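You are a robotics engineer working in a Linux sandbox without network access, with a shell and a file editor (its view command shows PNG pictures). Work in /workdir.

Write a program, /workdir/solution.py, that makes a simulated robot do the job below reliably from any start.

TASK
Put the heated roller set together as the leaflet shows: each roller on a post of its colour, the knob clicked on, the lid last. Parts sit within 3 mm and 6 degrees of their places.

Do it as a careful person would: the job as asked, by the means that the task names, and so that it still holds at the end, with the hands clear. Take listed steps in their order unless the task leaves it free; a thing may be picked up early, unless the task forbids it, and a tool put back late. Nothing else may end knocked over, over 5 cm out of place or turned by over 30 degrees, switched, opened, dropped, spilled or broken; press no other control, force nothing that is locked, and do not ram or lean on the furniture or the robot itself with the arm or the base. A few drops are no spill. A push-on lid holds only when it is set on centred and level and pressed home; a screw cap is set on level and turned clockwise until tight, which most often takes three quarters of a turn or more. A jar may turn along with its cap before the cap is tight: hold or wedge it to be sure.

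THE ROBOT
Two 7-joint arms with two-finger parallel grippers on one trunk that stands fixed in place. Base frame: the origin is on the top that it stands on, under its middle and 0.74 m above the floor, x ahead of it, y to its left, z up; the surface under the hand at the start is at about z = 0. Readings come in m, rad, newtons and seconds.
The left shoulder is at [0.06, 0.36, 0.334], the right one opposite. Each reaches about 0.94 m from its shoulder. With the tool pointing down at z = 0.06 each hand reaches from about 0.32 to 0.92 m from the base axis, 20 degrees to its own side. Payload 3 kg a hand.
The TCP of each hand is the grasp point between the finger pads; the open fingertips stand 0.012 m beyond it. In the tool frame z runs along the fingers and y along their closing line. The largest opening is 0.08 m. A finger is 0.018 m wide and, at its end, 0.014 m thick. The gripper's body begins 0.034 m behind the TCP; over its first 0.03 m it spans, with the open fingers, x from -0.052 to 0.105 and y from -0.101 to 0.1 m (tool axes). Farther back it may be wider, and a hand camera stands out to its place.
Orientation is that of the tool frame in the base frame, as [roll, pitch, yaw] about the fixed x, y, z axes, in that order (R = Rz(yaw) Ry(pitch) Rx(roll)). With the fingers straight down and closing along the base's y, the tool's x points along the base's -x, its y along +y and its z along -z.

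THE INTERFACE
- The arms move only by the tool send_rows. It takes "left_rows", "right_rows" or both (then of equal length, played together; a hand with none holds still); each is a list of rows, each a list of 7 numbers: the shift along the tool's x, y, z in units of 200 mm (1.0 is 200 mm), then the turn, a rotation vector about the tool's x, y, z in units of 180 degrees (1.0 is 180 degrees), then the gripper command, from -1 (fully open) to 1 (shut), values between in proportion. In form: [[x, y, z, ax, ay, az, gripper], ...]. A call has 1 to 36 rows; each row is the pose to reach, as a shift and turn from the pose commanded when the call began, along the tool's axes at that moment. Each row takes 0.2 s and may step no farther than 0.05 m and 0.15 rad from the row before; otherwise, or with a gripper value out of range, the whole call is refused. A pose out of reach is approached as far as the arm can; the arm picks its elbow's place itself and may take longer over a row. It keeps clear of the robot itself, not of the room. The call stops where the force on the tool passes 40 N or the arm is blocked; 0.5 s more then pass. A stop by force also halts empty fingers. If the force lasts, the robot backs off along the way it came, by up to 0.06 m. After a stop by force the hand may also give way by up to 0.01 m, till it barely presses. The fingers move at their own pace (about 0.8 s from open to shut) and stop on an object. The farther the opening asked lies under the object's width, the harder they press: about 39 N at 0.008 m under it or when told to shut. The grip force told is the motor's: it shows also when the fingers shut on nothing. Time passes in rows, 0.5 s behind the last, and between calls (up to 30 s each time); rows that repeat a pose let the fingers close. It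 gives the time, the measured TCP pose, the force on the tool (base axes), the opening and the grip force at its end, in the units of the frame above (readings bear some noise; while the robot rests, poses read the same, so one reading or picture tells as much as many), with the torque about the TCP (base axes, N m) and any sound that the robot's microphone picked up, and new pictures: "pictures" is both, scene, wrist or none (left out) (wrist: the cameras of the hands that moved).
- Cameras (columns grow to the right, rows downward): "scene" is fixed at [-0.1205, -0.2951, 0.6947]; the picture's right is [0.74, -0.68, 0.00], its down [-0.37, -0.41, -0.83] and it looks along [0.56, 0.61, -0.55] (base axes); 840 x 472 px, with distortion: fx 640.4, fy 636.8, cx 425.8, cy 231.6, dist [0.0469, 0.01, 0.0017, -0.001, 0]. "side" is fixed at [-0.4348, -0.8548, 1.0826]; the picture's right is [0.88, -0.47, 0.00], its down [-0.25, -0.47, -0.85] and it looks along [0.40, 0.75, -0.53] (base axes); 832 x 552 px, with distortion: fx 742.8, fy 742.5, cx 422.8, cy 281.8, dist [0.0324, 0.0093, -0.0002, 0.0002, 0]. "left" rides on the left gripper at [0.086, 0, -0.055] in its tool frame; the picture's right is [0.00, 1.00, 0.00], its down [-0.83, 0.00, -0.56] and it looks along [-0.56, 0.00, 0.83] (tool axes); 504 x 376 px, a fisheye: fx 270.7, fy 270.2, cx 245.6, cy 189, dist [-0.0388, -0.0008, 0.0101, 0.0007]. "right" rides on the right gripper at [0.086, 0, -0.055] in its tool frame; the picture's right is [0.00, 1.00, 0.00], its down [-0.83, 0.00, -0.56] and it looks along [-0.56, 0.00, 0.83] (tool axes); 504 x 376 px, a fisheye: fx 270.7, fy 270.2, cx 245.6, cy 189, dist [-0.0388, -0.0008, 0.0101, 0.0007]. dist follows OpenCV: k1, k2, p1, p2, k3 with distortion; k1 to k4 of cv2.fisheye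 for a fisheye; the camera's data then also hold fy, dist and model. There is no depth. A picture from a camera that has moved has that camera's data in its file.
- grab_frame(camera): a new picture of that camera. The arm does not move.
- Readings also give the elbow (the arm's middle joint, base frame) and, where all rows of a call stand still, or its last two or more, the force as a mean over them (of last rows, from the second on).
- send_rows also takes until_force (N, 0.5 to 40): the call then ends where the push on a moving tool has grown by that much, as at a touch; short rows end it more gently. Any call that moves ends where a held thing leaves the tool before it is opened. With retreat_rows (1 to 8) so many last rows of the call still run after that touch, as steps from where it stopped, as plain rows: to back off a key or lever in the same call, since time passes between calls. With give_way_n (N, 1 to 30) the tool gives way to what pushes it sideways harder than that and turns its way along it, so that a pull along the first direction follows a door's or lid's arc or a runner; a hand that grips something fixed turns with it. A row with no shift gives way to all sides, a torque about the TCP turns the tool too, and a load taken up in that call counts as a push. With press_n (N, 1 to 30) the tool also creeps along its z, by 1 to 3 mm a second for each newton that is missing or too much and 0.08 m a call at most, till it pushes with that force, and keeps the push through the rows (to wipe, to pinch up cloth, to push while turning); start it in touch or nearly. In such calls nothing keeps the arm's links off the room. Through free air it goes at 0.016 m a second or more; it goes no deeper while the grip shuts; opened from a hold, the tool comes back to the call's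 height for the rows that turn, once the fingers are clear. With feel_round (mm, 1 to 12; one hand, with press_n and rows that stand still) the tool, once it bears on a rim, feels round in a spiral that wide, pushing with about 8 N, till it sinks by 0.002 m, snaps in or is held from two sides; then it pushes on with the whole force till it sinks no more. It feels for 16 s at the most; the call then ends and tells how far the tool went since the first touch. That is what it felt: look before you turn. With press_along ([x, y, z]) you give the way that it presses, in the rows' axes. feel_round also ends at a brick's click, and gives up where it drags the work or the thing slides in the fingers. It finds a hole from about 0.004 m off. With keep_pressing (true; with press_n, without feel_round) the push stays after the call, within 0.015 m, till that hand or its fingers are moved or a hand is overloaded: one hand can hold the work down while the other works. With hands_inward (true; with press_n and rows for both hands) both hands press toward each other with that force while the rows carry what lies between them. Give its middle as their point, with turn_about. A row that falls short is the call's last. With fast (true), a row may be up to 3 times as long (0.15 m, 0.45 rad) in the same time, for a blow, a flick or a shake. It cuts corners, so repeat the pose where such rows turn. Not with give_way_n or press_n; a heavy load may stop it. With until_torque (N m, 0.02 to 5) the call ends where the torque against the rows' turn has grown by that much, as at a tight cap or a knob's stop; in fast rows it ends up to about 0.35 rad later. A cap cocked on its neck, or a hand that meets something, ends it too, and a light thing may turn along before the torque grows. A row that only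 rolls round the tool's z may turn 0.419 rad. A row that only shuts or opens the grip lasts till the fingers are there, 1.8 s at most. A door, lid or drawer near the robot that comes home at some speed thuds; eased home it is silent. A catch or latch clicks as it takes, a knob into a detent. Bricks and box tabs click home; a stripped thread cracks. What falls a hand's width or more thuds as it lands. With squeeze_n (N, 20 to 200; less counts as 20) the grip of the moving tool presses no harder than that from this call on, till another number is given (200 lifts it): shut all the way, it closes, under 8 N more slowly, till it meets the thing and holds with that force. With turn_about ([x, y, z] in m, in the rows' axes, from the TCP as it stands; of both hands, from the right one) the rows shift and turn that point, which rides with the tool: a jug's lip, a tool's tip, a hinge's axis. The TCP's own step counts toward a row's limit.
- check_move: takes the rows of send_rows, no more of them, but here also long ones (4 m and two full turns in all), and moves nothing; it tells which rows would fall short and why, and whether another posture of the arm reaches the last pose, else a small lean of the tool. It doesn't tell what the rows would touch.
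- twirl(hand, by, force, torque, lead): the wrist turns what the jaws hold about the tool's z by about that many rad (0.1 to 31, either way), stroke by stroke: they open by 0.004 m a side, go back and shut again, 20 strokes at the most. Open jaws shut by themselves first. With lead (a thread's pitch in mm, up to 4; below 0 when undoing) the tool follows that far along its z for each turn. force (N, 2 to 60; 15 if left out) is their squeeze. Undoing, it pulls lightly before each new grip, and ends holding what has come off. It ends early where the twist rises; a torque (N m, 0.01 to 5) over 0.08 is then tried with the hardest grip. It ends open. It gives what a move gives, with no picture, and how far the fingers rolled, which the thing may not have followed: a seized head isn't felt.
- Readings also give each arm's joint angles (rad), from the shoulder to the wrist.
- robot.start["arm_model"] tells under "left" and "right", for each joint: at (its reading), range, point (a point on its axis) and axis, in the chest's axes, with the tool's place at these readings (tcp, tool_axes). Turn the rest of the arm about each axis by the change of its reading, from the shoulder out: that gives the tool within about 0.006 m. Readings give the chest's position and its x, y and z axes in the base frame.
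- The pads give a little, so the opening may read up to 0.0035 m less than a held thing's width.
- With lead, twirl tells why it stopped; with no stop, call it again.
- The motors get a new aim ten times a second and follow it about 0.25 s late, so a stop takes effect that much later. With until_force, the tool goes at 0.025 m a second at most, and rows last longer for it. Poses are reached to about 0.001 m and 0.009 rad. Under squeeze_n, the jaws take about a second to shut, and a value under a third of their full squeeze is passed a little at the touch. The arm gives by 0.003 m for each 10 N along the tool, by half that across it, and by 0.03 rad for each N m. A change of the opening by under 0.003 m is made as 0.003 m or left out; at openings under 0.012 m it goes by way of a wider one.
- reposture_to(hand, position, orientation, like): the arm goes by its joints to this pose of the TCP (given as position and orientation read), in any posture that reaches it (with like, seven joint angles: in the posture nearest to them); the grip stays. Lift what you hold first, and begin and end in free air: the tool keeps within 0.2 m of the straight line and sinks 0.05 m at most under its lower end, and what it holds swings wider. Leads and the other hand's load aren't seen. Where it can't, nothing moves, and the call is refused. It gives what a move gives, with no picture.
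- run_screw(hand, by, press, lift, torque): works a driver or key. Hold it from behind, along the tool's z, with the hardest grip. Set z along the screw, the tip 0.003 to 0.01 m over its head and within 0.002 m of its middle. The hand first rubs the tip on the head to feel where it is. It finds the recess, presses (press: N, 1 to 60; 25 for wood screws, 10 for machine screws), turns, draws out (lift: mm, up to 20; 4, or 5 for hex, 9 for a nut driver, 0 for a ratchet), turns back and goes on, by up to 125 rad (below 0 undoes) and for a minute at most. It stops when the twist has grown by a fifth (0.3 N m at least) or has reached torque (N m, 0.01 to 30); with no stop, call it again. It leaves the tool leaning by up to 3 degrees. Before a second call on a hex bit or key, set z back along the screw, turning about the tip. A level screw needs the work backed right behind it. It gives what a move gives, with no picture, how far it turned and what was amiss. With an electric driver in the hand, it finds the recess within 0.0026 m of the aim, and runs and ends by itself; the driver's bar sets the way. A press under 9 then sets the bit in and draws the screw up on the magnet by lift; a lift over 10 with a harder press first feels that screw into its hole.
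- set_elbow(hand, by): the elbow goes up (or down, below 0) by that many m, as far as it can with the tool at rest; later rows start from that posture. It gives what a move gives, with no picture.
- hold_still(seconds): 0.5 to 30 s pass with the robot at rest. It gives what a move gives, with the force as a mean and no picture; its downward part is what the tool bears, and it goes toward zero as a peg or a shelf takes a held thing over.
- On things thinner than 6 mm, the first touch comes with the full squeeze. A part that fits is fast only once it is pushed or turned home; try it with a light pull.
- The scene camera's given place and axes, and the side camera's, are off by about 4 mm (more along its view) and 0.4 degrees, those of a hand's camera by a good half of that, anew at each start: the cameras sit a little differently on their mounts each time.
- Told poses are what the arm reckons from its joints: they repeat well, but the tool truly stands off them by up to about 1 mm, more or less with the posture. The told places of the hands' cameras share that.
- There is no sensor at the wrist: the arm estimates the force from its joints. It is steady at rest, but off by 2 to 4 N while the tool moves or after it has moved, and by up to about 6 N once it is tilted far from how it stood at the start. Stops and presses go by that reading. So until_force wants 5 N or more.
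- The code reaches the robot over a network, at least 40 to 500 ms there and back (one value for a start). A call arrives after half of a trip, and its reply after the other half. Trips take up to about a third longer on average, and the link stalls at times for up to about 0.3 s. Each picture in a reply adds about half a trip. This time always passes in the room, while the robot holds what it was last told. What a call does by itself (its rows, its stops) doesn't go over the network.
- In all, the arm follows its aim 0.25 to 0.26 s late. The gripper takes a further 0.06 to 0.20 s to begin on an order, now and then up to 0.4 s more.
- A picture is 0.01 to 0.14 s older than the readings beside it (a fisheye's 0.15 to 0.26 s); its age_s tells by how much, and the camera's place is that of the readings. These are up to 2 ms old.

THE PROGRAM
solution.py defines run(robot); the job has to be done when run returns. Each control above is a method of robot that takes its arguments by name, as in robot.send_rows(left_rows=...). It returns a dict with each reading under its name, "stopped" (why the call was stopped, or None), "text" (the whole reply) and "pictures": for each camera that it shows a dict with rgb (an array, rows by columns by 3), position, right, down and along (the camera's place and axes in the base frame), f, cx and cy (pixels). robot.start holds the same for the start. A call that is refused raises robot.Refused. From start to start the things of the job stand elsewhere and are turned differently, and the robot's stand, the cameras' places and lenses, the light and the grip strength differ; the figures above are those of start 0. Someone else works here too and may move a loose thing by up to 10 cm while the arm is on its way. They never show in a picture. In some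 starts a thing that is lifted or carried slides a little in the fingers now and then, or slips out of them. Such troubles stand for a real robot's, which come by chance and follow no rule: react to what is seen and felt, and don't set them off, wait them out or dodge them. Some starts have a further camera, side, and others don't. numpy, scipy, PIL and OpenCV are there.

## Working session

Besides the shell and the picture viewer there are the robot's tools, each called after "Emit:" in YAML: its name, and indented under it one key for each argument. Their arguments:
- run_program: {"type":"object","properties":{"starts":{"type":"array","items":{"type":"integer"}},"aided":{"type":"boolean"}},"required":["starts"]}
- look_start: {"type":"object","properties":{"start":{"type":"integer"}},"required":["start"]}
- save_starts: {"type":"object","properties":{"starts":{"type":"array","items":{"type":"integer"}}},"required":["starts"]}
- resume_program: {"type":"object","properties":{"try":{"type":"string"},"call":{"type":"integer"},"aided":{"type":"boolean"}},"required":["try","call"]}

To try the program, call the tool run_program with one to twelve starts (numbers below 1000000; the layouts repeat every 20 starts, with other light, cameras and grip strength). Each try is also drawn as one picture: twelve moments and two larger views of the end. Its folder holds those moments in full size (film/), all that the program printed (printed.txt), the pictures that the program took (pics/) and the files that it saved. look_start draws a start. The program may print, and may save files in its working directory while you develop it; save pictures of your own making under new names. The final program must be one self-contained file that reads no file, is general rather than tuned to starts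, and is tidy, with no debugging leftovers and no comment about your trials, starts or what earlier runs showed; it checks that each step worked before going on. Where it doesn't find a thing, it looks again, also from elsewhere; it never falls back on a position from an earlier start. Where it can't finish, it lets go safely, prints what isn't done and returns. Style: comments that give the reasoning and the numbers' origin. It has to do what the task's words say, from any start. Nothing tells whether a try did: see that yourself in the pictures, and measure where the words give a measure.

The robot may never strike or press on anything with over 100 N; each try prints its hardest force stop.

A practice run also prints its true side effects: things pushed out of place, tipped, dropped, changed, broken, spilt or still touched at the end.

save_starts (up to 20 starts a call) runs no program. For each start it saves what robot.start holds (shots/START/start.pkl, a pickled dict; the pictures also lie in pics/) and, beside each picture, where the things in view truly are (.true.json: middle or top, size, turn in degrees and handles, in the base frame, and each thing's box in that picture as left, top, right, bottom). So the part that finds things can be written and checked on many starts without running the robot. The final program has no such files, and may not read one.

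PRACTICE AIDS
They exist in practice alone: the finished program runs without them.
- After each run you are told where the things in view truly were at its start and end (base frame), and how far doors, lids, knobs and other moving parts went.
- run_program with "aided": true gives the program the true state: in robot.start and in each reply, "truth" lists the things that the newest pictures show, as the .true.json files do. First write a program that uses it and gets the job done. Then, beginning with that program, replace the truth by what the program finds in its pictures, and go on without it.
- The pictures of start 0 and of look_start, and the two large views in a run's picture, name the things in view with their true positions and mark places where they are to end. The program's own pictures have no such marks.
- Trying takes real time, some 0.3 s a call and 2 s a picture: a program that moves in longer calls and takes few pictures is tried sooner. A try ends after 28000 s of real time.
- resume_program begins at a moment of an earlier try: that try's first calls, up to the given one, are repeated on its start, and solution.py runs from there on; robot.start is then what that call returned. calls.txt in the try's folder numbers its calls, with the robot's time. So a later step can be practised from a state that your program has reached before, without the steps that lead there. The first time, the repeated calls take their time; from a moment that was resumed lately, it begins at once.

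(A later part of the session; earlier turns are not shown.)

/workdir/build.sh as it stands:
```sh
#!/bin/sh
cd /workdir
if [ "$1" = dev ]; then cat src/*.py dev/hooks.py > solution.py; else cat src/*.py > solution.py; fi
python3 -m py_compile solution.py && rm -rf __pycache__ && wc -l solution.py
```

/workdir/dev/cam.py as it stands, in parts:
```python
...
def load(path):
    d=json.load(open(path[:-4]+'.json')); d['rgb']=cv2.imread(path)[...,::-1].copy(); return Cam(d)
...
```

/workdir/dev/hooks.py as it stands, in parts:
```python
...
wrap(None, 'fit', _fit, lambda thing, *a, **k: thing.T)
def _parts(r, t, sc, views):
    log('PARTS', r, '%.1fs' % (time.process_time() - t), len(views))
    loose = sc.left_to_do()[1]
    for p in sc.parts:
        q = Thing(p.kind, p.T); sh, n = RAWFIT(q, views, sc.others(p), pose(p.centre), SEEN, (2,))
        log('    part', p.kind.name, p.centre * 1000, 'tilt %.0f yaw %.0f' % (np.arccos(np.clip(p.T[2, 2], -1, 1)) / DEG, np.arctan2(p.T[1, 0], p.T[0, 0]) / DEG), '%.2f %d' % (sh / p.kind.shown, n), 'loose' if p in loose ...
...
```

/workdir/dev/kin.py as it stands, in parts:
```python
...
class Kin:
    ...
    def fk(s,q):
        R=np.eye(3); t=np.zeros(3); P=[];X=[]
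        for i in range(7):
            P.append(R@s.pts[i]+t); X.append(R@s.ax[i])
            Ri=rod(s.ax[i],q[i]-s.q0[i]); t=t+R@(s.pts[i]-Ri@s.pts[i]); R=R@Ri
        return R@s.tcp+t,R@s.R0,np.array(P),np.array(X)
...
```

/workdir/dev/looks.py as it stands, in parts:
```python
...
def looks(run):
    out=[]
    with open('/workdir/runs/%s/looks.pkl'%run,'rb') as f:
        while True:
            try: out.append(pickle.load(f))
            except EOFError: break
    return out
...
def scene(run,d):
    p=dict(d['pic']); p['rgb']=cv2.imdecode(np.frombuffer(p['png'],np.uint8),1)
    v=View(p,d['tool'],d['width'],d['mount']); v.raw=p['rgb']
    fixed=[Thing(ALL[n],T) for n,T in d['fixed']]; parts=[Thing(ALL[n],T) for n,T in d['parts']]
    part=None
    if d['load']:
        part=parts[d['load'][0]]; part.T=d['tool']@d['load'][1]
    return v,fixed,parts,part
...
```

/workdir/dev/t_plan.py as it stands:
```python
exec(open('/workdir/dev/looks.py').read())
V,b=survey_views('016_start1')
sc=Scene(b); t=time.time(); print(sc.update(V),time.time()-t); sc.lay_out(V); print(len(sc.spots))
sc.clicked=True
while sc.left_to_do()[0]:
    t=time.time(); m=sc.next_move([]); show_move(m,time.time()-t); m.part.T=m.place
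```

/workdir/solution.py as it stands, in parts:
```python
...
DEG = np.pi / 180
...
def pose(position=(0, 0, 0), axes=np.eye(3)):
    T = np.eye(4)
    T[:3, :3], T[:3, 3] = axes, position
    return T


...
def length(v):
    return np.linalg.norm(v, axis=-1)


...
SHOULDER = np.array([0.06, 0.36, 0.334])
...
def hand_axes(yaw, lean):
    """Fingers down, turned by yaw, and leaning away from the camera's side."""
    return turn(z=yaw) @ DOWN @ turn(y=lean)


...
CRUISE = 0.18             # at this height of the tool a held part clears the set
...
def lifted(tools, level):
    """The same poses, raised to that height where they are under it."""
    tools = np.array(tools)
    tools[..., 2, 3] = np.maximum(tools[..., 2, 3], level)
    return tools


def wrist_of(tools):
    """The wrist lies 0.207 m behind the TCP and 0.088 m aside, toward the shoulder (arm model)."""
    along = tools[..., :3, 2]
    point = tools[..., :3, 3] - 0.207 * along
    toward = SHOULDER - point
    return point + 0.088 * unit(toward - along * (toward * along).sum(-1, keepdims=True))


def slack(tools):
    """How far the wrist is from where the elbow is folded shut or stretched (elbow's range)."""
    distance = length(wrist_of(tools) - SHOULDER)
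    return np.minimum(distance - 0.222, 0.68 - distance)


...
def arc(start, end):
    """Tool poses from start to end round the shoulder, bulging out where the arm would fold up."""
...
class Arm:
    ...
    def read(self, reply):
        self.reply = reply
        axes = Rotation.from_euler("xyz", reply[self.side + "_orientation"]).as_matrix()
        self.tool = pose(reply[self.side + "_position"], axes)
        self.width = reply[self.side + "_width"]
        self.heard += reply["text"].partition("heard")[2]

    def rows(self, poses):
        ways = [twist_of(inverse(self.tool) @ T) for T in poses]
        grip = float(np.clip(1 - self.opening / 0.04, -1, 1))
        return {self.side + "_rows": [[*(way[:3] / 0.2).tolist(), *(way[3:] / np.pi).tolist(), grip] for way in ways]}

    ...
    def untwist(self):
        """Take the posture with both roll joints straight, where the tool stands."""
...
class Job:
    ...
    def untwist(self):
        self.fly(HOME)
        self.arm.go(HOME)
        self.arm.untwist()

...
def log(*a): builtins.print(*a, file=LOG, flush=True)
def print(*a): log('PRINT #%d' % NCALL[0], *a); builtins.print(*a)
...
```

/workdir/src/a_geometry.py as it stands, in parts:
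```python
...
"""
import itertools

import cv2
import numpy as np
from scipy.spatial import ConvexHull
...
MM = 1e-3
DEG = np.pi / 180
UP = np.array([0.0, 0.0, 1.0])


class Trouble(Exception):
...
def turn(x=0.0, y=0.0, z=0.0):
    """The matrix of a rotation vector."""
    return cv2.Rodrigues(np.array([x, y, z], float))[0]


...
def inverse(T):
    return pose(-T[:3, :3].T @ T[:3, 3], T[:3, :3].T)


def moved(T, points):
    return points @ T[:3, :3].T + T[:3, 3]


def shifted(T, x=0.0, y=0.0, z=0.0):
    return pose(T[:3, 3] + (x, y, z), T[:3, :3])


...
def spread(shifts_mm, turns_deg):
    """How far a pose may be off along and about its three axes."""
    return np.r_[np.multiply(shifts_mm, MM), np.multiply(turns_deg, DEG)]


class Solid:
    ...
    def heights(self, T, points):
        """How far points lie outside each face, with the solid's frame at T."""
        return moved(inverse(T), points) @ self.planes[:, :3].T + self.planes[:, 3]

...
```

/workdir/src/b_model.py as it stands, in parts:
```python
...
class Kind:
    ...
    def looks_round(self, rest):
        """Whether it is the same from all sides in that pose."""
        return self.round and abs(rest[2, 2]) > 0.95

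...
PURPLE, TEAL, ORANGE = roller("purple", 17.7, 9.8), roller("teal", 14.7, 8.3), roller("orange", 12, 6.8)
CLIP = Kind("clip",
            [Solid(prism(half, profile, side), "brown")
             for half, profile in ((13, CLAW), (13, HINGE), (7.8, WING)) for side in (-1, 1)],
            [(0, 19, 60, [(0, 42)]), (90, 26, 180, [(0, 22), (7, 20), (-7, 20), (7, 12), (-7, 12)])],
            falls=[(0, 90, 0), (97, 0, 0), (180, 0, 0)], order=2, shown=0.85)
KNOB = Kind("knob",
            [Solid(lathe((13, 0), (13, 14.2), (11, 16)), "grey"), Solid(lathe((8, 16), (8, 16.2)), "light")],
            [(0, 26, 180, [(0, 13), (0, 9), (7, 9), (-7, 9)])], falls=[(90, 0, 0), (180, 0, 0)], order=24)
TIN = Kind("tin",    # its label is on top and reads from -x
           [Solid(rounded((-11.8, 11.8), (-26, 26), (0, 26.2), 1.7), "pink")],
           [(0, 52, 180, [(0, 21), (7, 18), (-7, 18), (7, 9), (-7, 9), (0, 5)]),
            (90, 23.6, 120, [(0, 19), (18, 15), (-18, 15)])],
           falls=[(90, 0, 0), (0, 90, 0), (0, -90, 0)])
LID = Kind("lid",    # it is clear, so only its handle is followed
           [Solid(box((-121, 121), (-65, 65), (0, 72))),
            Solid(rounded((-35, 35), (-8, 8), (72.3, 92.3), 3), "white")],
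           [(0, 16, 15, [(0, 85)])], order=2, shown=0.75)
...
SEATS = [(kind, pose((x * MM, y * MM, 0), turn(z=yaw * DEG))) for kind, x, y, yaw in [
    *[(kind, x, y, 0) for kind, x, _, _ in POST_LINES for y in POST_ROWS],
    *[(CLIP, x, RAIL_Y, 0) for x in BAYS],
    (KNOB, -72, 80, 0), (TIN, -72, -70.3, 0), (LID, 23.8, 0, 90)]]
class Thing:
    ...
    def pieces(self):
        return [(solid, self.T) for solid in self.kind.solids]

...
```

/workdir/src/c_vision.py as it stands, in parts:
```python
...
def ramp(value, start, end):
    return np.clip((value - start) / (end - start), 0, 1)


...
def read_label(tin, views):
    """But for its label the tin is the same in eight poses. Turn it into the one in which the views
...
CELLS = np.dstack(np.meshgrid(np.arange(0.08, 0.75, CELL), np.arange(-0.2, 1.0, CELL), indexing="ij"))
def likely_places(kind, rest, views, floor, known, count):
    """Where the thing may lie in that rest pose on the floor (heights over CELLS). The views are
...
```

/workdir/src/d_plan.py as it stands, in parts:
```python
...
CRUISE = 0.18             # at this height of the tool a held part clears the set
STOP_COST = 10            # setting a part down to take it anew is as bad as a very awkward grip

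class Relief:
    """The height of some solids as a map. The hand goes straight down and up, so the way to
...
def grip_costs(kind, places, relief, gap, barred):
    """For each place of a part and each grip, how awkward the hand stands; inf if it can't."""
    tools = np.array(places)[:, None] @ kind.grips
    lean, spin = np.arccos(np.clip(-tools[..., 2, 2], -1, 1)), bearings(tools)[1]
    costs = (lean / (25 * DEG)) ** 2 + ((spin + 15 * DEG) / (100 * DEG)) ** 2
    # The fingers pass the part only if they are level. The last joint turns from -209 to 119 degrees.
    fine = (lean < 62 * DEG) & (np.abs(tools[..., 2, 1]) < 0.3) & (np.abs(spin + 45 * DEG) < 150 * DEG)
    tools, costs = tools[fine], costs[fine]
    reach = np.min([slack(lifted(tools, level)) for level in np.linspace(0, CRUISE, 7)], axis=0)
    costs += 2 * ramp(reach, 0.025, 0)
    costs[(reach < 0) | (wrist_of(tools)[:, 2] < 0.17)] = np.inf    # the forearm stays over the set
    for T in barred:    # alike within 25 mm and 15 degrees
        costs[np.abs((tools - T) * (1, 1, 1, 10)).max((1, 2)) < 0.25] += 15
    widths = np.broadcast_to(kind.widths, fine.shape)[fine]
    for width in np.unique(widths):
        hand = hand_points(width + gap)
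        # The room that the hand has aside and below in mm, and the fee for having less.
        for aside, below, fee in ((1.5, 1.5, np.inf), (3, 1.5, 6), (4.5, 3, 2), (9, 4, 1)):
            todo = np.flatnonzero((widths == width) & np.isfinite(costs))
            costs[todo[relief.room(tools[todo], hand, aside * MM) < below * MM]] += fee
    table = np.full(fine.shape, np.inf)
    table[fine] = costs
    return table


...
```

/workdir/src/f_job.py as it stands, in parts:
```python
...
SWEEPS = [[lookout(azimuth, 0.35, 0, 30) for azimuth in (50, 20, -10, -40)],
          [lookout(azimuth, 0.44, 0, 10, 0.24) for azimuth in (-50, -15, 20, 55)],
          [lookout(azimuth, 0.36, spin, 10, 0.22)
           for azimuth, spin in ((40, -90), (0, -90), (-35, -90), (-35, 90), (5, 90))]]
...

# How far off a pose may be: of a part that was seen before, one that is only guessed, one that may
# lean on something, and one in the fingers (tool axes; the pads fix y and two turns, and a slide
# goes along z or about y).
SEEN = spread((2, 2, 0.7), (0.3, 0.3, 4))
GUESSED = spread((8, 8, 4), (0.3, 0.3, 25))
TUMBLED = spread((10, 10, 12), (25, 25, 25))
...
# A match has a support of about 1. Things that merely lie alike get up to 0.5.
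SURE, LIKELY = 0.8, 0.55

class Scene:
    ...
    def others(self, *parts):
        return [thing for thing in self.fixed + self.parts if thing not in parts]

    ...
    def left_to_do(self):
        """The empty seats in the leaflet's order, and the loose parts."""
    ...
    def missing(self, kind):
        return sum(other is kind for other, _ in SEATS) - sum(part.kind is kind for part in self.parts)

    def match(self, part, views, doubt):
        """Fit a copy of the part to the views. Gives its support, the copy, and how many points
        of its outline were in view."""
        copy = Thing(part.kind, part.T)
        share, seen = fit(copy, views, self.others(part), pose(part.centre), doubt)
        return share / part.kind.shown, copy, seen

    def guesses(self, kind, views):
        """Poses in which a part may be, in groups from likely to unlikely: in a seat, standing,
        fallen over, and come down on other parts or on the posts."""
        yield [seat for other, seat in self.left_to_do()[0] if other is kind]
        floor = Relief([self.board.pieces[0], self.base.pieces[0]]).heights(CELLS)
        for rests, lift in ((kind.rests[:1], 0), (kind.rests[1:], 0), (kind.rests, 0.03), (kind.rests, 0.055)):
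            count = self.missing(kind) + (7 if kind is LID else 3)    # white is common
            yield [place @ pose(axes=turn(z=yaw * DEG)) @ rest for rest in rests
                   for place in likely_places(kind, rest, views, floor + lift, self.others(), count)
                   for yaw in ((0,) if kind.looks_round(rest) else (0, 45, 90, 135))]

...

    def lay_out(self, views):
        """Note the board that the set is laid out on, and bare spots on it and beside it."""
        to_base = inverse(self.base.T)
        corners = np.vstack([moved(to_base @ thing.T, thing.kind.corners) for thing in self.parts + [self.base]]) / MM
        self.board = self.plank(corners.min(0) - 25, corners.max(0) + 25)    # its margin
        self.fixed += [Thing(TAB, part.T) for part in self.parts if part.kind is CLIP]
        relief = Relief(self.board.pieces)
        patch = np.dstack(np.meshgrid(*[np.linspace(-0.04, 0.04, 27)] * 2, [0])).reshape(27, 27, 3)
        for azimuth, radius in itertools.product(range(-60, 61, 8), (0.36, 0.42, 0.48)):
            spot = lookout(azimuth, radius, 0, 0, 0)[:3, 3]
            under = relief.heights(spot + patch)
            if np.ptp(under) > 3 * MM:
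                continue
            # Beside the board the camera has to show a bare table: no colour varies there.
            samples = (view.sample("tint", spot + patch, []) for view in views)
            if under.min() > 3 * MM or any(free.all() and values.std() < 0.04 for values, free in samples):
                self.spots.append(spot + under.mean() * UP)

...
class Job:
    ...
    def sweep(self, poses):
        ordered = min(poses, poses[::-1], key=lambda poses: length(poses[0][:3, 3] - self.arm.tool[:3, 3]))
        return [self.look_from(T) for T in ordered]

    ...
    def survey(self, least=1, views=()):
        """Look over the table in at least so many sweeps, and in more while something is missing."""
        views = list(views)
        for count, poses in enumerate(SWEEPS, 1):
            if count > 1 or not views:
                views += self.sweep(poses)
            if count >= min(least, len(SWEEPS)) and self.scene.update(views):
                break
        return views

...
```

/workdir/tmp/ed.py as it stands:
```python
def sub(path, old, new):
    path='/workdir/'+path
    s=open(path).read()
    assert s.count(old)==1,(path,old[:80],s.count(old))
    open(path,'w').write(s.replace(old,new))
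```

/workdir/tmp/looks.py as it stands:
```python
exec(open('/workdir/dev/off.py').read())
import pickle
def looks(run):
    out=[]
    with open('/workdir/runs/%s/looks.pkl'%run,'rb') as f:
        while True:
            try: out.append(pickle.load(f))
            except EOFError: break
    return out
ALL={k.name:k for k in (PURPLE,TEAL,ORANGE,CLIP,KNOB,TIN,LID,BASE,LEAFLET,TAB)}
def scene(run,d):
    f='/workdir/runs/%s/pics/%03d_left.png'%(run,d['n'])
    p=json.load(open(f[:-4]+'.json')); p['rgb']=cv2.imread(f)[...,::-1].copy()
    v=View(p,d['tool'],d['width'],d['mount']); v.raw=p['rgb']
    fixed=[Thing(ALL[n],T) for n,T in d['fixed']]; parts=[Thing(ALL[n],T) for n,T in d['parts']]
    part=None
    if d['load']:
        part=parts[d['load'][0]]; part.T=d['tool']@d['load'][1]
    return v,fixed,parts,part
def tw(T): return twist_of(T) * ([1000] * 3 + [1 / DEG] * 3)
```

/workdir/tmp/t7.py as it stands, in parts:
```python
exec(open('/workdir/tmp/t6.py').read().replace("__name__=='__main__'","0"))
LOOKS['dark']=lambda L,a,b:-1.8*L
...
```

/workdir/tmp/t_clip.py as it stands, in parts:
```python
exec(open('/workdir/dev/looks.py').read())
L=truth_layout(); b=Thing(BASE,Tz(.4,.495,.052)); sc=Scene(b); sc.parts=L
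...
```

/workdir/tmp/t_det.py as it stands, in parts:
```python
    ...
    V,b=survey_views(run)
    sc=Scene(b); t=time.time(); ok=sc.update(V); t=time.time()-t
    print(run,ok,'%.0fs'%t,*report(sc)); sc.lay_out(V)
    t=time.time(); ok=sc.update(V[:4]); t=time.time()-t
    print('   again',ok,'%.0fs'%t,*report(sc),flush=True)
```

```bash
cd /workdir && cat > tmp/t_kin.py <<'E'
exec(open('/workdir/dev/looks.py').read())
from kin import Kin
st=pickle.load(open('shots/1/start.pkl','rb'))
k=Kin(st,'left'); print(k.lo,k.hi)
for q4 in (k.hi[3],k.hi[3]-.05,k.hi[3]-.1,k.hi[3]-.15):
    q=k.q0.copy(); q[3]=q4; p,R,P,X=k.fk(q); print(q4,length(wrist_of(pose(p,R))-SHOULDER), P[5],P[1],P[4])
for s in range(20):
    st=pickle.load(open('shots/%d/start.pkl'%s,'rb')); print(np.array(st['chest position']),end='')
E
python3 tmp/t_kin.py
./build.sh dev && cat >> solution.py <<'E'
def _work(self):
    arm=self.arm
    self.untwist()
    for yaw in (90,):
        for lean in (35,40,45,50,55):
            T=pose((.24,.41+.004*np.sin(lean*DEG),.056),hand_axes(yaw*DEG,lean*DEG))
            poses=arc(*lifted([arm.tool,T],CRUISE))+[lifted(T,z) for z in (.16,.14,.12,.1,.08,.0)]
            r=self.robot._r.check_move(**arm.rows(poses))
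            log(lean,len(poses),np.array([slack(T)*1000 for T in poses[-7:]]),r['text'][:600])
Job.work = _work
E
```

```text
[-2.86 -1.73 -2.86  0.1  -2.86 -0.58 -3.65] [2.86 1.73 2.86 3.04 2.86 3.12 2.08]
3.03687 0.2126127505053941 [0.06 0.57 0.34] [0.06 0.36 0.33] [0.06 0.57 0.34]
2.98687 0.22894502547551993 [0.06 0.59 0.36] [0.06 0.36 0.33] [0.06 0.59 0.36]
2.93687 0.24525244050241088 [0.07 0.6  0.37] [0.06 0.36 0.33] [0.07 0.6  0.37]
2.88687 0.2615026921820531 [0.07 0.62 0.38] [0.06 0.36 0.33] [0.07 0.62 0.38]
[0.   0.   0.33][-0.    0.    0.33][-0.    0.    0.33][-0.   -0.    0.33][-0.    0.    0.33][0.   0.   0.33][-0.   -0.    0.33][0.   0.   0.33][0.   0.   0.33][-0.   -0.    0.33][-0.   -0.    0.33][-0.   -0.    0.33][-0.    0.    0.33][-0.   -0.    0.33][0.   0.   0.33][0.   0.   0.33][ 0.   -0.    0.33][ 0.   -0.    0.33][-0.    0.    0.33][-0.   -0.    0.33]1328 solution.py
```

Emit:
resume_program:
  try: "017_start1"
  call: 1

```text
start 1: the program ran to its end; ended at 4 s after 0 calls; force stops 0; side effects: none; picture: runs/018_start1/film.png
truly, at the start (base frame, m): large heated roller middle [0.225, 0.182, 0.043], turned -90.0 degrees; large heated roller middle [0.297, 0.251, 0.043], turned -90.0 degrees; large heated roller middle [0.441, 0.32, 0.043], turned -90.0 degrees; large heated roller middle [0.441, 0.182, 0.043], turned -90.0 degrees; medium heated roller middle [0.225, 0.32, 0.043], turned -90.0 degrees; medium heated roller middle [0.297, 0.182, 0.043], turned -90.0 degrees; medium heated roller middle [0.369, 0.251, 0.043], turned -90.0 degrees; medium heated roller middle [0.441, 0.251, 0.043], turned -90.0 degrees; small heated roller middle [0.225, 0.251, 0.043], turned -90.0 degrees; small heated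 roller middle [0.297, 0.32, 0.043], turned -90.0 degrees; small heated roller middle [0.369, 0.32, 0.043], turned -90.0 degrees; small heated roller middle [0.369, 0.182, 0.043], turned -90.0 degrees; claw clip middle [0.24, 0.59, 0.035], turned -90.0 degrees; claw clip middle [0.24, 0.53, 0.035], turned -90.0 degrees; claw clip middle [0.24, 0.47, 0.035], turned -90.0 degrees; claw clip middle [0.24, 0.41, 0.035], turned -90.0 degrees
truly, at the end (base frame, m): large heated roller middle [0.225, 0.182, 0.043], turned -90.0 degrees; large heated roller middle [0.297, 0.251, 0.043], turned -90.0 degrees; large heated roller middle [0.441, 0.32, 0.043], turned -90.0 degrees; large heated roller middle [0.441, 0.182, 0.043], turned -90.0 degrees; medium heated roller middle [0.225, 0.32, 0.043], turned -90.0 degrees; medium heated roller middle [0.297, 0.182, 0.043], turned -90.0 degrees; medium heated roller middle [0.369, 0.251, 0.043], turned -90.0 degrees; medium heated roller middle [0.441, 0.251, 0.043], turned -90.0 degrees; small heated roller middle [0.225, 0.251, 0.043], turned -90.0 degrees; small heated roller middle [0.297, 0.32, 0.043], turned -90.0 degrees; small heated roller middle [0.369, 0.32, 0.043], turned -90.0 degrees; small heated roller middle [0.369, 0.182, 0.043], turned -90.0 degrees; claw clip middle [0.24, 0.59, 0.035], turned -90.0 degrees; claw clip middle [0.24, 0.53, 0.035], turned -90.0 degrees; claw clip middle [0.24, 0.47, 0.035], turned -90.0 degrees; claw clip middle [0.24, 0.41, 0.035], turned -90.0 degrees
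Traceback (most recent call last):
  File "solution.py", line 1326, in run
    try: _run(Proxy(robot))
         ~~~~^^^^^^^^^^^^^^
  File "solution.py", line 1254, in run
    job = Job(robot)
  File "solution.py", line 987, in __init__
    camera = robot.start["pictures"]["left"]
             ~~~~~~~~~~~~~~~~~~~~~~~^^^^^^^^
KeyError: 'left'
```

Emit:
run_program:
  starts: [1]

```text
start 1: the program ran to its end; ended at 12 s after 10 calls; force stops 0; side effects: none; picture: runs/019_start1/film.png
truly, at the start (base frame, m): large heated roller middle [0.225, 0.182, 0.043], turned -90.0 degrees; large heated roller middle [0.297, 0.251, 0.043], turned -90.0 degrees; large heated roller middle [0.441, 0.32, 0.043], turned -90.0 degrees; large heated roller middle [0.441, 0.182, 0.043], turned -90.0 degrees; medium heated roller middle [0.225, 0.32, 0.043], turned -90.0 degrees; medium heated roller middle [0.297, 0.182, 0.043], turned -90.0 degrees; medium heated roller middle [0.369, 0.251, 0.043], turned -90.0 degrees; medium heated roller middle [0.441, 0.251, 0.043], turned -90.0 degrees; small heated roller middle [0.225, 0.251, 0.043], turned -90.0 degrees; small heated roller middle [0.297, 0.32, 0.043], turned -90.0 degrees; small heated roller middle [0.369, 0.32, 0.043], turned -90.0 degrees; small heated roller middle [0.369, 0.182, 0.043], turned -90.0 degrees; claw clip middle [0.24, 0.59, 0.035], turned -90.0 degrees; claw clip middle [0.24, 0.53, 0.035], turned -90.0 degrees; claw clip middle [0.24, 0.47, 0.035], turned -90.0 degrees; claw clip middle [0.24, 0.41, 0.035], turned -90.0 degrees
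truly, at the end (base frame, m): large heated roller middle [0.225, 0.182, 0.043], turned -90.0 degrees; large heated roller middle [0.297, 0.251, 0.043], turned -90.0 degrees; large heated roller middle [0.441, 0.32, 0.043], turned -90.0 degrees; large heated roller middle [0.441, 0.182, 0.043], turned -90.0 degrees; medium heated roller middle [0.225, 0.32, 0.043], turned -90.0 degrees; medium heated roller middle [0.297, 0.182, 0.043], turned -90.0 degrees; medium heated roller middle [0.369, 0.251, 0.043], turned -90.0 degrees; medium heated roller middle [0.441, 0.251, 0.043], turned -90.0 degrees; small heated roller middle [0.225, 0.251, 0.043], turned -90.0 degrees; small heated roller middle [0.297, 0.32, 0.043], turned -90.0 degrees; small heated roller middle [0.369, 0.32, 0.043], turned -90.0 degrees; small heated roller middle [0.369, 0.182, 0.043], turned -90.0 degrees; claw clip middle [0.24, 0.59, 0.035], turned -90.0 degrees; claw clip middle [0.24, 0.53, 0.035], turned -90.0 degrees; claw clip middle [0.24, 0.47, 0.035], turned -90.0 degrees; claw clip middle [0.24, 0.41, 0.035], turned -90.0 degrees
Not done: purple roller, purple roller, purple roller, purple roller, teal roller, teal roller, teal roller, teal roller, orange roller, orange roller, orange roller, orange roller, clip, clip, clip, clip, knob, tin, lid
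```

```bash
cd /workdir && grep -v "^  #" runs/019_start1/log.txt | cut -c1-520
```

```text
REPOSTURE [0.206, -0.333, 0.166, 2.58, -0.007, 1.145, -0.257]
35 15 [-47.5 -51.7 -53.8 -53.7 -51.4 -46.9 -39. ] every row is in reach
40 15 [-36.1 -39.3 -40.7 -40.  -37.2 -32.6 -24.6] every row is in reach
45 15 [-24.4 -26.7 -27.2 -25.8 -22.6 -17.6  -9.4] every row is in reach
50 15 [-12.5 -13.8 -13.4 -11.3  -7.5  -2.1   6.3] every row is in reach
55 15 [-0.5 -0.9  0.4  3.3  7.7 13.6 22.5] every row is in reach
PRINT #5 Not done: purple roller, purple roller, purple roller, purple roller, teal roller, teal roller, teal roller, teal roller, orange roller, orange roller, orange roller, orange roller, clip, clip, clip, clip, knob, tin, lid
END calls 5 cpu 1 real 6
```

```bash
cd /workdir && python3 - <<'E'
import sys; sys.path.insert(0,'/workdir/tmp')
from ed import sub
sub('src/b_model.py','[(0, 19, 60, [(0, 42)]), (90,','[(0, 19, 60, [(0, 42), (0, 45)]), (90,')
sub('src/d_plan.py','''    costs += 2 * ramp(reach, 0.025, 0)
    costs[(reach < 0) |''','''    costs += 2 * ramp(reach, 0.025, 0) + 12 * ramp(reach, 0, -0.03)    # by twisting, the arm gets a little nearer
    costs[(reach < -0.03) |''')
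F='src/f_job.py'
sub(F,'''# How far off a pose may be: of a part that was seen before, one that is only guessed, one that may
# lean on something, and one in the fingers (tool axes; the pads fix y and two turns, and a slide
# goes along z or about y).
SEEN = spread((2, 2, 0.7), (0.3, 0.3, 4))
GUESSED = spread((8, 8, 4), (0.3, 0.3, 25))''','''# How far off a pose may be: of a part that was seen before, one that is only guessed (both keep to
# what they stand on), one that may lean on something, and one in the fingers (tool axes; the pads
# fix y and two turns, and a slide goes along z or about y).
SEEN = spread((2, 2, 0.2), (0.2, 0.2, 4))
GUESSED = spread((8, 8, 0.2), (0.2, 0.2, 25))''')
sub(F,'''SURE, LIKELY = 0.8, 0.55''','''SURE, LIKELY = 0.72, 0.55''')
s=open(F).read()
a=s.index('    def guesses(self'); b=s.index('    def lay_out(self')
s=s[:a]+'''    def settle(self, kind, T, views, doubt):
        """The best match near a pose, and its score, in which a glimpse counts for little. An outline
        can catch on the wrong edge, so a poor match is tried again turned, and from a little aside."""
        def attempt(T):
            support, part, seen = self.match(Thing(kind, T), views, doubt)
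            return support * seen / (seen + 20), part

        tries, middle = [attempt(T)], pose(moved(T, kind.centre))
        if not kind.looks_round(T):
            tries += [attempt(middle @ pose(axes=turn(z=yaw * DEG)) @ inverse(middle) @ T) for yaw in (45, 90, 135)]
        score, part = max(tries, key=first)
        if 0.25 < score < 0.9:
            tries += [attempt(shifted(part.T, x * MM, y * MM)) for x, y in ((0, 0), (7, 0), (-7, 0), (0, 7), (0, -7))]
        return max(tries, key=first)

    def candidates(self, kind, views):
        """Scored matches in groups from likely to unlikely: in a seat, standing, fallen over, and at last
        leaning or come down on other parts or on the posts. A freer pose has to match better."""
        yield [self.settle(kind, seat, views, SEEN) for other, seat in self.left_to_do()[0] if other is kind]
        floor = Relief([self.board.pieces[0], self.base.pieces[0]]).heights(CELLS)
        for rests, lifts, doubt, fee in ((kind.rests[:1], [0], GUESSED, 0), (kind.rests[1:], [0], GUESSED, 0.05),
                                         (kind.rests, [0, 0.03, 0.055], TUMBLED, 0.15)):
            count = self.missing(kind) + (7 if kind is LID else 3)    # white is common
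            poses = [place @ rest for rest in rests for lift in lifts
                     for place in likely_places(kind, rest, views, floor + lift, self.others(), count)]
            yield [(score - fee, part) for score, part in (self.settle(kind, T, views, doubt) for T in poses)]

    def accept(self, found, least, views):
        for score, part in sorted(found, key=first, reverse=True):
            apart = all(length(part.centre - other.centre) > 0.02 for other in self.parts)
            if score > least and apart and self.missing(part.kind):
                self.parts.append(part)
                if part.kind is TIN:
                    read_label(part, views)

    def update(self, views, least):
        """Check the known parts against the views and look for the others. Tells whether all are found."""
        matches = [self.match(part, views, SEEN) for part in self.parts]
        # A part stays where it was unless it should show there and doesn't; even then that place has a start.
        self.parts = [part for support, part, seen in matches if support > SURE or seen < 20]
        for kind in (PURPLE, TEAL, ORANGE, TIN, LID, CLIP, KNOB):    # the plainest to see come first
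            found = [(support + 0.12, part) for support, part, _ in matches if part.kind is kind]
            for group in self.candidates(kind, views) if self.missing(kind) else []:
                found += group
                self.accept(found, SURE, views)
                if not self.missing(kind):
                    break
            self.accept(found, least, views)
        return len(self.parts) == len(SEATS)

'''+s[b:]
open(F,'w').write(s)
sub(F,'''        """Look over the table in at least so many sweeps, and in more while something is missing."""
        views = list(views)
        for count, poses in enumerate(SWEEPS, 1):
            if count > 1 or not views:
                views += self.sweep(poses)
            if count >= min(least, len(SWEEPS)) and self.scene.update(views):
                break
        return views''','''        """Look over the table in at least so many sweeps, and in more while something is missing or unsure."""
        views = list(views)
        for count, poses in enumerate(SWEEPS, 1):
            if count > 1 or not views:
                views += self.sweep(poses)
            last = count == len(SWEEPS)
            if (last or count >= least) and self.scene.update(views, LIKELY if last else SURE):
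                break
        return views''')
sub('src/a_geometry.py','''import itertools

import cv2''','''import itertools
from operator import itemgetter

import cv2''')
sub('src/a_geometry.py','''UP = np.array([0.0, 0.0, 1.0])
''','''UP = np.array([0.0, 0.0, 1.0])
first = itemgetter(0)
''')
sub('dev/hooks.py','def _parts(r, t, sc, views):','def _parts(r, t, sc, views, least):')
E
sed -i 's/sc.update(V)/sc.update(V,SURE)/; s/sc.update(V\[:4\])/sc.update(V[:4],SURE)/' tmp/t_det.py dev/t_plan.py; sed -i 's/016_start1/017_start1/' dev/t_plan.py
(OMP_NUM_THREADS=1 python3 tmp/t_det.py 017_start1 017_start5 017_start7 > tmp/a.txt &  OMP_NUM_THREADS=1 python3 tmp/t_det.py 017_start12 017_start14 017_start17 > tmp/b.txt; wait); cat tmp/a.txt tmp/b.txt; python3 tmp/t_clip.py | head -6;  python3 dev/t_plan.py
```

```text
017_start1 True 27s [] []
   again True 1s [] []
017_start5 True 28s [] []
   again True 1s [] []
017_start7 True 28s [] []
   again True 1s [] []
017_start12 True 27s [] []
   again True 1s ['clip off 1.6 mm 5 deg [241. 530.  36.]'] []
017_start14 True 29s ['clip off 4.5 mm 8 deg [244. 588.  37.]'] []
   again True 1s ['clip off 3.1 mm 4 deg [243. 589.  37.]', 'clip off 2.0 mm 5 deg [242. 530.  37.]'] []
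017_start17 True 28s [] []
   again True 1s ['clip off 1.6 mm 6 deg [241. 529.  37.]'] []
0 0 10 [(np.float64(15.8), 'yaw 90 lean 50', 19), (np.float64(16.9), 'yaw 90 lean 55', 19), (np.float64(17.5), 'yaw 90 lean 45', 19)]
0.002 0 15 [(np.float64(15.3), 'yaw 90 lean 50', 19), (np.float64(16.8), 'yaw 90 lean 55', 19), (np.float64(17.0), 'yaw 90 lean 45', 19)]
-0.002 0 11 [(np.float64(16.2), 'yaw 90 lean 50', 19), (np.float64(17.0), 'yaw 90 lean 55', 19), (np.float64(17.9), 'yaw 90 lean 45', 19)]
0 -0.003 3 [(np.float64(17.9), 'yaw 90 lean 55', 19), (np.float64(18.5), 'yaw 90 lean 45', 19), (np.float64(20.5), 'yaw -90 lean -45', 19)]
0.002 -0.003 6 [(np.float64(17.8), 'yaw 90 lean 55', 19), (np.float64(18.0), 'yaw 90 lean 45', 19), (np.float64(23.6), 'yaw 90 lean 50', 19)]
-0.002 -0.003 3 [(np.float64(18.0), 'yaw 90 lean 55', 19), (np.float64(18.9), 'yaw 90 lean 45', 19), (np.float64(27.0), 'yaw -90 lean -45', 19)]
True 26.793151140213013
35
purple roller [441. 320.  44.] yaw -23 lean -0 -> [465. 588.  84.] yaw 45 lean 0 final 0.1 w35 [ 0.  0. 57.] 2.6s
purple roller [441. 182.  44.] yaw -35 lean -0 -> [465. 541.  84.] yaw 45 lean 0 final 1.1 w35 [ 0.  0. 57.] 2.0s
purple roller [297. 251.  44.] yaw -44 lean 20 -> [465. 494.  84.] yaw -45 lean 20 final 3.0 w35 [ 2. -2. 61.] 1.5s
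purple roller [225. 182.  44.] yaw -60 lean 25 -> [465. 447.  84.] yaw -60 lean 25 final 3.3 w35 [ 1. -1. 57.] 1.2s
teal roller [441. 251.  44.] yaw -30 lean -0 -> [422. 588.  84.] yaw 30 lean 0 final 0.0 w29 [ 0.  0. 57.] 2.3s
teal roller [369. 251.  44.] yaw -36 lean -0 -> [422. 541.  84.] yaw 45 lean 0 final 3.7 w29 [ 0.  0. 57.] 1.8s
teal roller [297. 182.  44.] yaw -45 lean 10 -> [422. 494.  84.] yaw -0 lean 10 final 9.4 w29 [ 0. -0. 57.] 1.4s
teal roller [225. 320.  44.] yaw -47 lean 40 -> [422. 447.  84.] yaw -30 lean 40 final 16.4 w29 [ 3. -4. 59.] 1.7s
orange roller [369. 182.  44.] yaw -49 lean 5 -> [384. 588.  84.] yaw 15 lean 5 final 0.1 w24 [ 0. -0. 57.] 2.3s
orange roller [369. 320.  44.] yaw -28 lean 10 -> [384. 541.  84.] yaw 15 lean 10 final 1.3 w24 [ 0. -0. 57.] 1.7s
orange roller [297. 320.  44.] yaw -19 lean 25 -> [384. 494.  84.] yaw -0 lean 25 final 3.0 w24 [ 1. -1. 57.] 1.3s
orange roller [225. 251.  44.] yaw -29 lean 30 -> [384. 447.  84.] yaw -0 lean 30 final 5.5 w24 [ 1. -2. 56.] 1.2s
clip [241. 590.  37.] yaw 90 lean 15 -> [470. 399.  77.] yaw -0 lean 15 final 4.5 w19 [-2.  0. 50.] 1.4s
clip [241. 530.  37.] yaw 91 lean 20 -> [440. 399.  77.] yaw -0 lean 20 final 9.6 w19 [ 3.  0. 53.] 1.3s
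clip [241. 470.  37.] yaw 91 lean 30 -> [410. 399.  77.] yaw -0 lean 30 final 18.5 w19 [ 4.  0. 52.] 4.1s
clip [240. 410.  37.] yaw 90 lean 50 -> [398. 237.  37.] yaw -30 lean 50 STAGE 30.7 w19 [-6.  0. 50.] 2.3s
clip [398. 237.  37.] yaw -30 lean 5 -> [380. 400.  77.] yaw -0 lean 5 final 1.1 w19 [-0.  0. 46.] 0.9s
knob [221. 765.  21.] yaw 10 lean -15 -> [328. 575.  61.] yaw -30 lean -15 final 3.3 w26 [-2. -1. 21.] 1.1s
tin [220. 680.  26.] yaw 2 lean -10 -> [448.  78.  13.] yaw -60 lean -10 STAGE 16.1 w52 [-1.  0. 25.] 2.6s
tin [448.  78.  13.] yaw -60 lean 10 -> [328. 425.  66.] yaw -0 lean 10 final 5.5 w52 [ 1.  0. 29.] 0.9s
lid [386. 727.  59.] yaw 0 lean -0 -> [424. 495.  99.] yaw 90 lean 0 final 0.8 w16 [ 0.  0. 89.] 0.9s
```

```bash
cd /workdir && python3 - <<'E'
import sys; sys.path.insert(0,'/workdir/tmp')
from ed import sub
sub('src/d_plan.py','''    costs += 2 * ramp(reach, 0.025, 0) + 12 * ramp(reach, 0, -0.03)    # by twisting, the arm gets a little nearer
''','''    # By twisting, the arm gets a little nearer than that, which is a last resort.
    costs += 2 * ramp(reach, 0.025, 0) + 5 * (reach < 0) + 10 * ramp(reach, 0, -0.03)
''')
sub('src/d_plan.py','STOP_COST = 10 ','STOP_COST = 8  ')
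E
python3 dev/t_plan.py | tail -17; ./build.sh dev
```

```text
teal roller [297. 182.  44.] yaw -45 lean 10 -> [422. 494.  84.] yaw -0 lean 10 final 9.4 w29 [ 0. -0. 57.] 1.4s
teal roller [225. 320.  44.] yaw -47 lean 40 -> [422. 447.  84.] yaw -30 lean 40 final 16.4 w29 [ 3. -4. 59.] 1.6s
orange roller [369. 182.  44.] yaw -49 lean 5 -> [384. 588.  84.] yaw 15 lean 5 final 0.1 w24 [ 0. -0. 57.] 2.3s
orange roller [369. 320.  44.] yaw -28 lean 10 -> [384. 541.  84.] yaw 15 lean 10 final 1.3 w24 [ 0. -0. 57.] 1.9s
orange roller [297. 320.  44.] yaw -19 lean 25 -> [384. 494.  84.] yaw -0 lean 25 final 3.0 w24 [ 1. -1. 57.] 1.5s
orange roller [225. 251.  44.] yaw -29 lean 30 -> [384. 447.  84.] yaw -0 lean 30 final 5.5 w24 [ 1. -2. 56.] 1.2s
clip [241. 590.  37.] yaw 90 lean 15 -> [470. 399.  77.] yaw -0 lean 15 final 4.5 w19 [-2.  0. 50.] 1.4s
clip [241. 530.  37.] yaw 91 lean 30 -> [398. 237.  37.] yaw -30 lean 30 STAGE 12.4 w19 [ 2.  0. 45.] 6.7s
clip [398. 237.  37.] yaw -30 lean 5 -> [440. 399.  77.] yaw -0 lean 5 final 1.1 w19 [ 0.  0. 46.] 1.4s
clip [241. 470.  37.] yaw 91 lean 40 -> [398. 237.  37.] yaw -30 lean 40 STAGE 16.6 w19 [ 3.  0. 45.] 4.8s
clip [398. 237.  37.] yaw -30 lean 0 -> [410. 399.  77.] yaw -0 lean -0 final 1.5 w19 [ 0.  0. 50.] 1.3s
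clip [240. 410.  37.] yaw 90 lean 45 -> [398. 237.  37.] yaw -30 lean 45 STAGE 33.0 w19 [-6.  0. 51.] 2.9s
clip [398. 237.  37.] yaw -30 lean 5 -> [380. 400.  77.] yaw -0 lean 5 final 1.1 w19 [-0.  0. 46.] 1.2s
knob [221. 765.  21.] yaw 10 lean -15 -> [328. 575.  61.] yaw -30 lean -15 final 3.3 w26 [-2. -1. 21.] 1.3s
tin [220. 680.  26.] yaw 2 lean -10 -> [448.  78.  13.] yaw -60 lean -10 STAGE 14.1 w52 [-1.  0. 25.] 3.0s
tin [448.  78.  13.] yaw -60 lean 10 -> [328. 425.  66.] yaw -0 lean 10 final 5.5 w52 [ 1.  0. 29.] 1.1s
lid [386. 727.  59.] yaw 0 lean -0 -> [424. 495.  99.] yaw 90 lean 0 final 0.8 w16 [ 0.  0. 89.] 1.0s
1336 solution.py
```

Emit:
run_program:
  starts: [32,33,34,35]

```text
start 32: the program ran to its end; ended at 825 s after 431 calls; force stops 0; side effects: none; picture: runs/020_start32/film.png
truly, at the start (base frame, m): large heated roller middle [0.225, 0.182, 0.043], turned -90.0 degrees; large heated roller middle [0.297, 0.251, 0.043], turned -90.0 degrees; large heated roller middle [0.441, 0.32, 0.043], turned -90.0 degrees; large heated roller middle [0.441, 0.182, 0.043], turned -90.0 degrees; medium heated roller middle [0.225, 0.32, 0.043], turned -90.0 degrees; medium heated roller middle [0.297, 0.182, 0.043], turned -90.0 degrees; medium heated roller middle [0.369, 0.251, 0.043], turned -90.0 degrees; medium heated roller middle [0.441, 0.251, 0.043], turned -90.0 degrees; small heated roller middle [0.225, 0.251, 0.043], turned -90.0 degrees; small heated roller middle [0.297, 0.32, 0.043], turned -90.0 degrees; small heated roller middle [0.369, 0.32, 0.043], turned -90.0 degrees; small heated roller middle [0.369, 0.182, 0.043], turned -90.0 degrees; claw clip middle [0.24, 0.59, 0.035], turned -90.0 degrees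; claw clip middle [0.24, 0.53, 0.035], turned -90.0 degrees; claw clip middle [0.24, 0.47, 0.035], turned -90.0 degrees; claw clip middle [0.24, 0.41, 0.035], turned -90.0 degrees
truly, at the end (base frame, m): large heated roller middle [0.465, 0.448, 0.083], turned -73.0 degrees; large heated roller middle [0.465, 0.494, 0.083], turned -105.0 degrees; large heated roller middle [0.465, 0.588, 0.083], turned -25.0 degrees; large heated roller middle [0.465, 0.541, 0.083], turned 0.0 degrees; medium heated roller middle [0.422, 0.448, 0.083], turned -76.0 degrees; medium heated roller middle [0.422, 0.494, 0.083], turned 0.0 degrees; medium heated roller middle [0.422, 0.541, 0.083], turned -6.0 degrees; medium heated roller middle [0.421, 0.588, 0.083], turned -32.0 degrees; small heated roller middle [0.384, 0.447, 0.083], turned -56.0 degrees; small heated roller middle [0.384, 0.494, 0.083], turned -63.0 degrees; small heated roller middle [0.384, 0.541, 0.083], turned -47.0 degrees; small heated roller middle [0.384, 0.588, 0.083], turned -28.0 degrees; claw clip middle [0.469, 0.4, 0.075], turned -180.0 degrees; claw clip middle [0.439, 0.4, 0.075], turned -180.0 degrees; claw clip middle [0.409, 0.4, 0.075], turned 180.0 degrees; claw clip middle [0.38, 0.4, 0.075], turned -180.0 degrees
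The set is together.

start 33: the program ran to its end; ended at 896 s after 428 calls; force stops 0; side effects: none; picture: runs/020_start33/film.png
truly, at the start (base frame, m): large heated roller middle [0.225, 0.182, 0.043], turned -90.0 degrees; large heated roller middle [0.297, 0.251, 0.043], turned -90.0 degrees; large heated roller middle [0.441, 0.32, 0.043], turned -90.0 degrees; large heated roller middle [0.441, 0.182, 0.043], turned -90.0 degrees; medium heated roller middle [0.225, 0.32, 0.043], turned -90.0 degrees; medium heated roller middle [0.297, 0.182, 0.043], turned -90.0 degrees; medium heated roller middle [0.369, 0.251, 0.043], turned -90.0 degrees; medium heated roller middle [0.441, 0.251, 0.043], turned -90.0 degrees; small heated roller middle [0.225, 0.251, 0.043], turned -90.0 degrees; small heated roller middle [0.297, 0.32, 0.043], turned -90.0 degrees; small heated roller middle [0.369, 0.32, 0.043], turned -90.0 degrees; small heated roller middle [0.369, 0.182, 0.043], turned -90.0 degrees; claw clip middle [0.24, 0.59, 0.035], turned -90.0 degrees; claw clip middle [0.24, 0.53, 0.035], turned -90.0 degrees; claw clip middle [0.24, 0.47, 0.035], turned -90.0 degrees; claw clip middle [0.24, 0.41, 0.035], turned -90.0 degrees
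truly, at the end (base frame, m): large heated roller middle [0.465, 0.448, 0.083], turned 35.0 degrees; large heated roller middle [0.465, 0.495, 0.083], turned 13.0 degrees; large heated roller middle [0.465, 0.588, 0.083], turned -24.0 degrees; large heated roller middle [0.465, 0.541, 0.083], turned -10.0 degrees; medium heated roller middle [0.422, 0.447, 0.083], turned -80.0 degrees; medium heated roller middle [0.422, 0.494, 0.083], turned 2.0 degrees; medium heated roller middle [0.422, 0.541, 0.083], turned -16.0 degrees; medium heated roller middle [0.422, 0.588, 0.083], turned -22.0 degrees; small heated roller middle [0.384, 0.447, 0.083], turned -57.0 degrees; small heated roller middle [0.384, 0.494, 0.083], turned -72.0 degrees; small heated roller middle [0.383, 0.541, 0.083], turned -48.0 degrees; small heated roller middle [0.383, 0.588, 0.083], turned -28.0 degrees; claw clip middle [0.469, 0.4, 0.075], turned -180.0 degrees; claw clip middle [0.439, 0.4, 0.075], turned -180.0 degrees; claw clip middle [0.409, 0.4, 0.075], turned 180.0 degrees; claw clip middle [0.379, 0.4, 0.075], turned -180.0 degrees
The set is together.

start 34: the program ran to its end; ended at 864 s after 444 calls; force stops 0; side effects: none; picture: runs/020_start34/film.png
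truly, at the start (base frame, m): large heated roller middle [0.225, 0.182, 0.043], turned -90.0 degrees; large heated roller middle [0.297, 0.251, 0.043], turned -90.0 degrees; large heated roller middle [0.441, 0.32, 0.043], turned -90.0 degrees; large heated roller middle [0.441, 0.182, 0.043], turned -90.0 degrees; medium heated roller middle [0.225, 0.32, 0.043], turned -90.0 degrees; medium heated roller middle [0.297, 0.182, 0.043], turned -90.0 degrees; medium heated roller middle [0.369, 0.251, 0.043], turned -90.0 degrees; medium heated roller middle [0.441, 0.251, 0.043], turned -90.0 degrees; small heated roller middle [0.225, 0.251, 0.043], turned -90.0 degrees; small heated roller middle [0.297, 0.32, 0.043], turned -90.0 degrees; small heated roller middle [0.369, 0.32, 0.043], turned -90.0 degrees; small heated roller middle [0.369, 0.182, 0.043], turned -90.0 degrees; claw clip middle [0.24, 0.59, 0.035], turned -90.0 degrees; claw clip middle [0.24, 0.53, 0.035], turned -90.0 degrees; claw clip middle [0.24, 0.47, 0.035], turned -90.0 degrees; claw clip middle [0.24, 0.41, 0.035], turned -90.0 degrees
truly, at the end (base frame, m): large heated roller middle [0.465, 0.447, 0.083], turned -82.0 degrees; large heated roller middle [0.465, 0.494, 0.083], turned -90.0 degrees; large heated roller middle [0.465, 0.541, 0.083], turned -30.0 degrees; large heated roller middle [0.465, 0.588, 0.083], turned -8.0 degrees; medium heated roller middle [0.422, 0.447, 0.083], turned -81.0 degrees; medium heated roller middle [0.422, 0.494, 0.083], turned -4.0 degrees; medium heated roller middle [0.422, 0.541, 0.083], turned -8.0 degrees; medium heated roller middle [0.421, 0.587, 0.083], turned -23.0 degrees; small heated roller middle [0.384, 0.447, 0.083],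 turned -50.0 degrees; small heated roller middle [0.384, 0.493, 0.083], turned -64.0 degrees; small heated roller middle [0.384, 0.54, 0.083], turned -59.0 degrees; small heated roller middle [0.384, 0.588, 0.083], turned -27.0 degrees; claw clip middle [0.469, 0.4, 0.075], turned 179.0 degrees; claw clip middle [0.439, 0.4, 0.075], turned -180.0 degrees; claw clip middle [0.41, 0.4, 0.075], turned -180.0 degrees; claw clip middle [0.38, 0.399, 0.075], turned 180.0 degrees
Setback: the purple roller isn't where it was
The set is together.

start 35: the program ran to its end; ended at 1003 s after 446 calls; force stops 0; side effects: none; picture: runs/020_start35/film.png
truly, at the start (base frame, m): large heated roller middle [0.225, 0.182, 0.043], turned -90.0 degrees; large heated roller middle [0.297, 0.251, 0.043], turned -90.0 degrees; large heated roller middle [0.441, 0.32, 0.043], turned -90.0 degrees; large heated roller middle [0.441, 0.182, 0.043], turned -90.0 degrees; medium heated roller middle [0.225, 0.32, 0.043], turned -90.0 degrees; medium heated roller middle [0.297, 0.182, 0.043], turned -90.0 degrees; medium heated roller middle [0.369, 0.251, 0.043], turned -90.0 degrees; medium heated roller middle [0.441, 0.251, 0.043], turned -90.0 degrees; small heated roller middle [0.225, 0.251, 0.043], turned -90.0 degrees; small heated roller middle [0.297, 0.32, 0.043], turned -90.0 degrees; small heated roller middle [0.369, 0.32, 0.043], turned -90.0 degrees; small heated roller middle [0.369, 0.182, 0.043], turned -90.0 degrees; claw clip middle [0.24, 0.59, 0.035], turned -90.0 degrees; claw clip middle [0.24, 0.53, 0.035], turned -90.0 degrees; claw clip middle [0.24, 0.47, 0.035], turned -90.0 degrees; claw clip middle [0.24, 0.41, 0.035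], turned -90.0 degrees
truly, at the end (base frame, m): large heated roller middle [0.465, 0.448, 0.083], turned -83.0 degrees; large heated roller middle [0.466, 0.494, 0.083], turned -93.0 degrees; large heated roller middle [0.465, 0.588, 0.083], turned -25.0 degrees; large heated roller middle [0.465, 0.541, 0.083], turned -7.0 degrees; medium heated roller middle [0.422, 0.447, 0.083], turned -73.0 degrees; medium heated roller middle [0.422, 0.494, 0.083], turned -6.0 degrees; medium heated roller middle [0.422, 0.54, 0.083], turned -107.0 degrees; medium heated roller middle [0.422, 0.588, 0.083], turned -27.0 degrees; small heated roller middle [0.384, 0.447, 0.083], turned -57.0 degrees; small heated roller middle [0.384, 0.493, 0.083], turned -65.0 degrees; small heated roller middle [0.384, 0.541, 0.083], turned -57.0 degrees; small heated roller middle [0.384, 0.588, 0.083], turned -29.0 degrees; claw clip middle [0.469, 0.4, 0.075], turned -180.0 degrees; claw clip middle [0.44, 0.4, 0.075], turned 180.0 degrees; claw clip middle [0.409, 0.4, 0.075], turned -180.0 degrees; claw clip middle [0.379, 0.4, 0.075], turned -180.0 degrees
The set is together.
```

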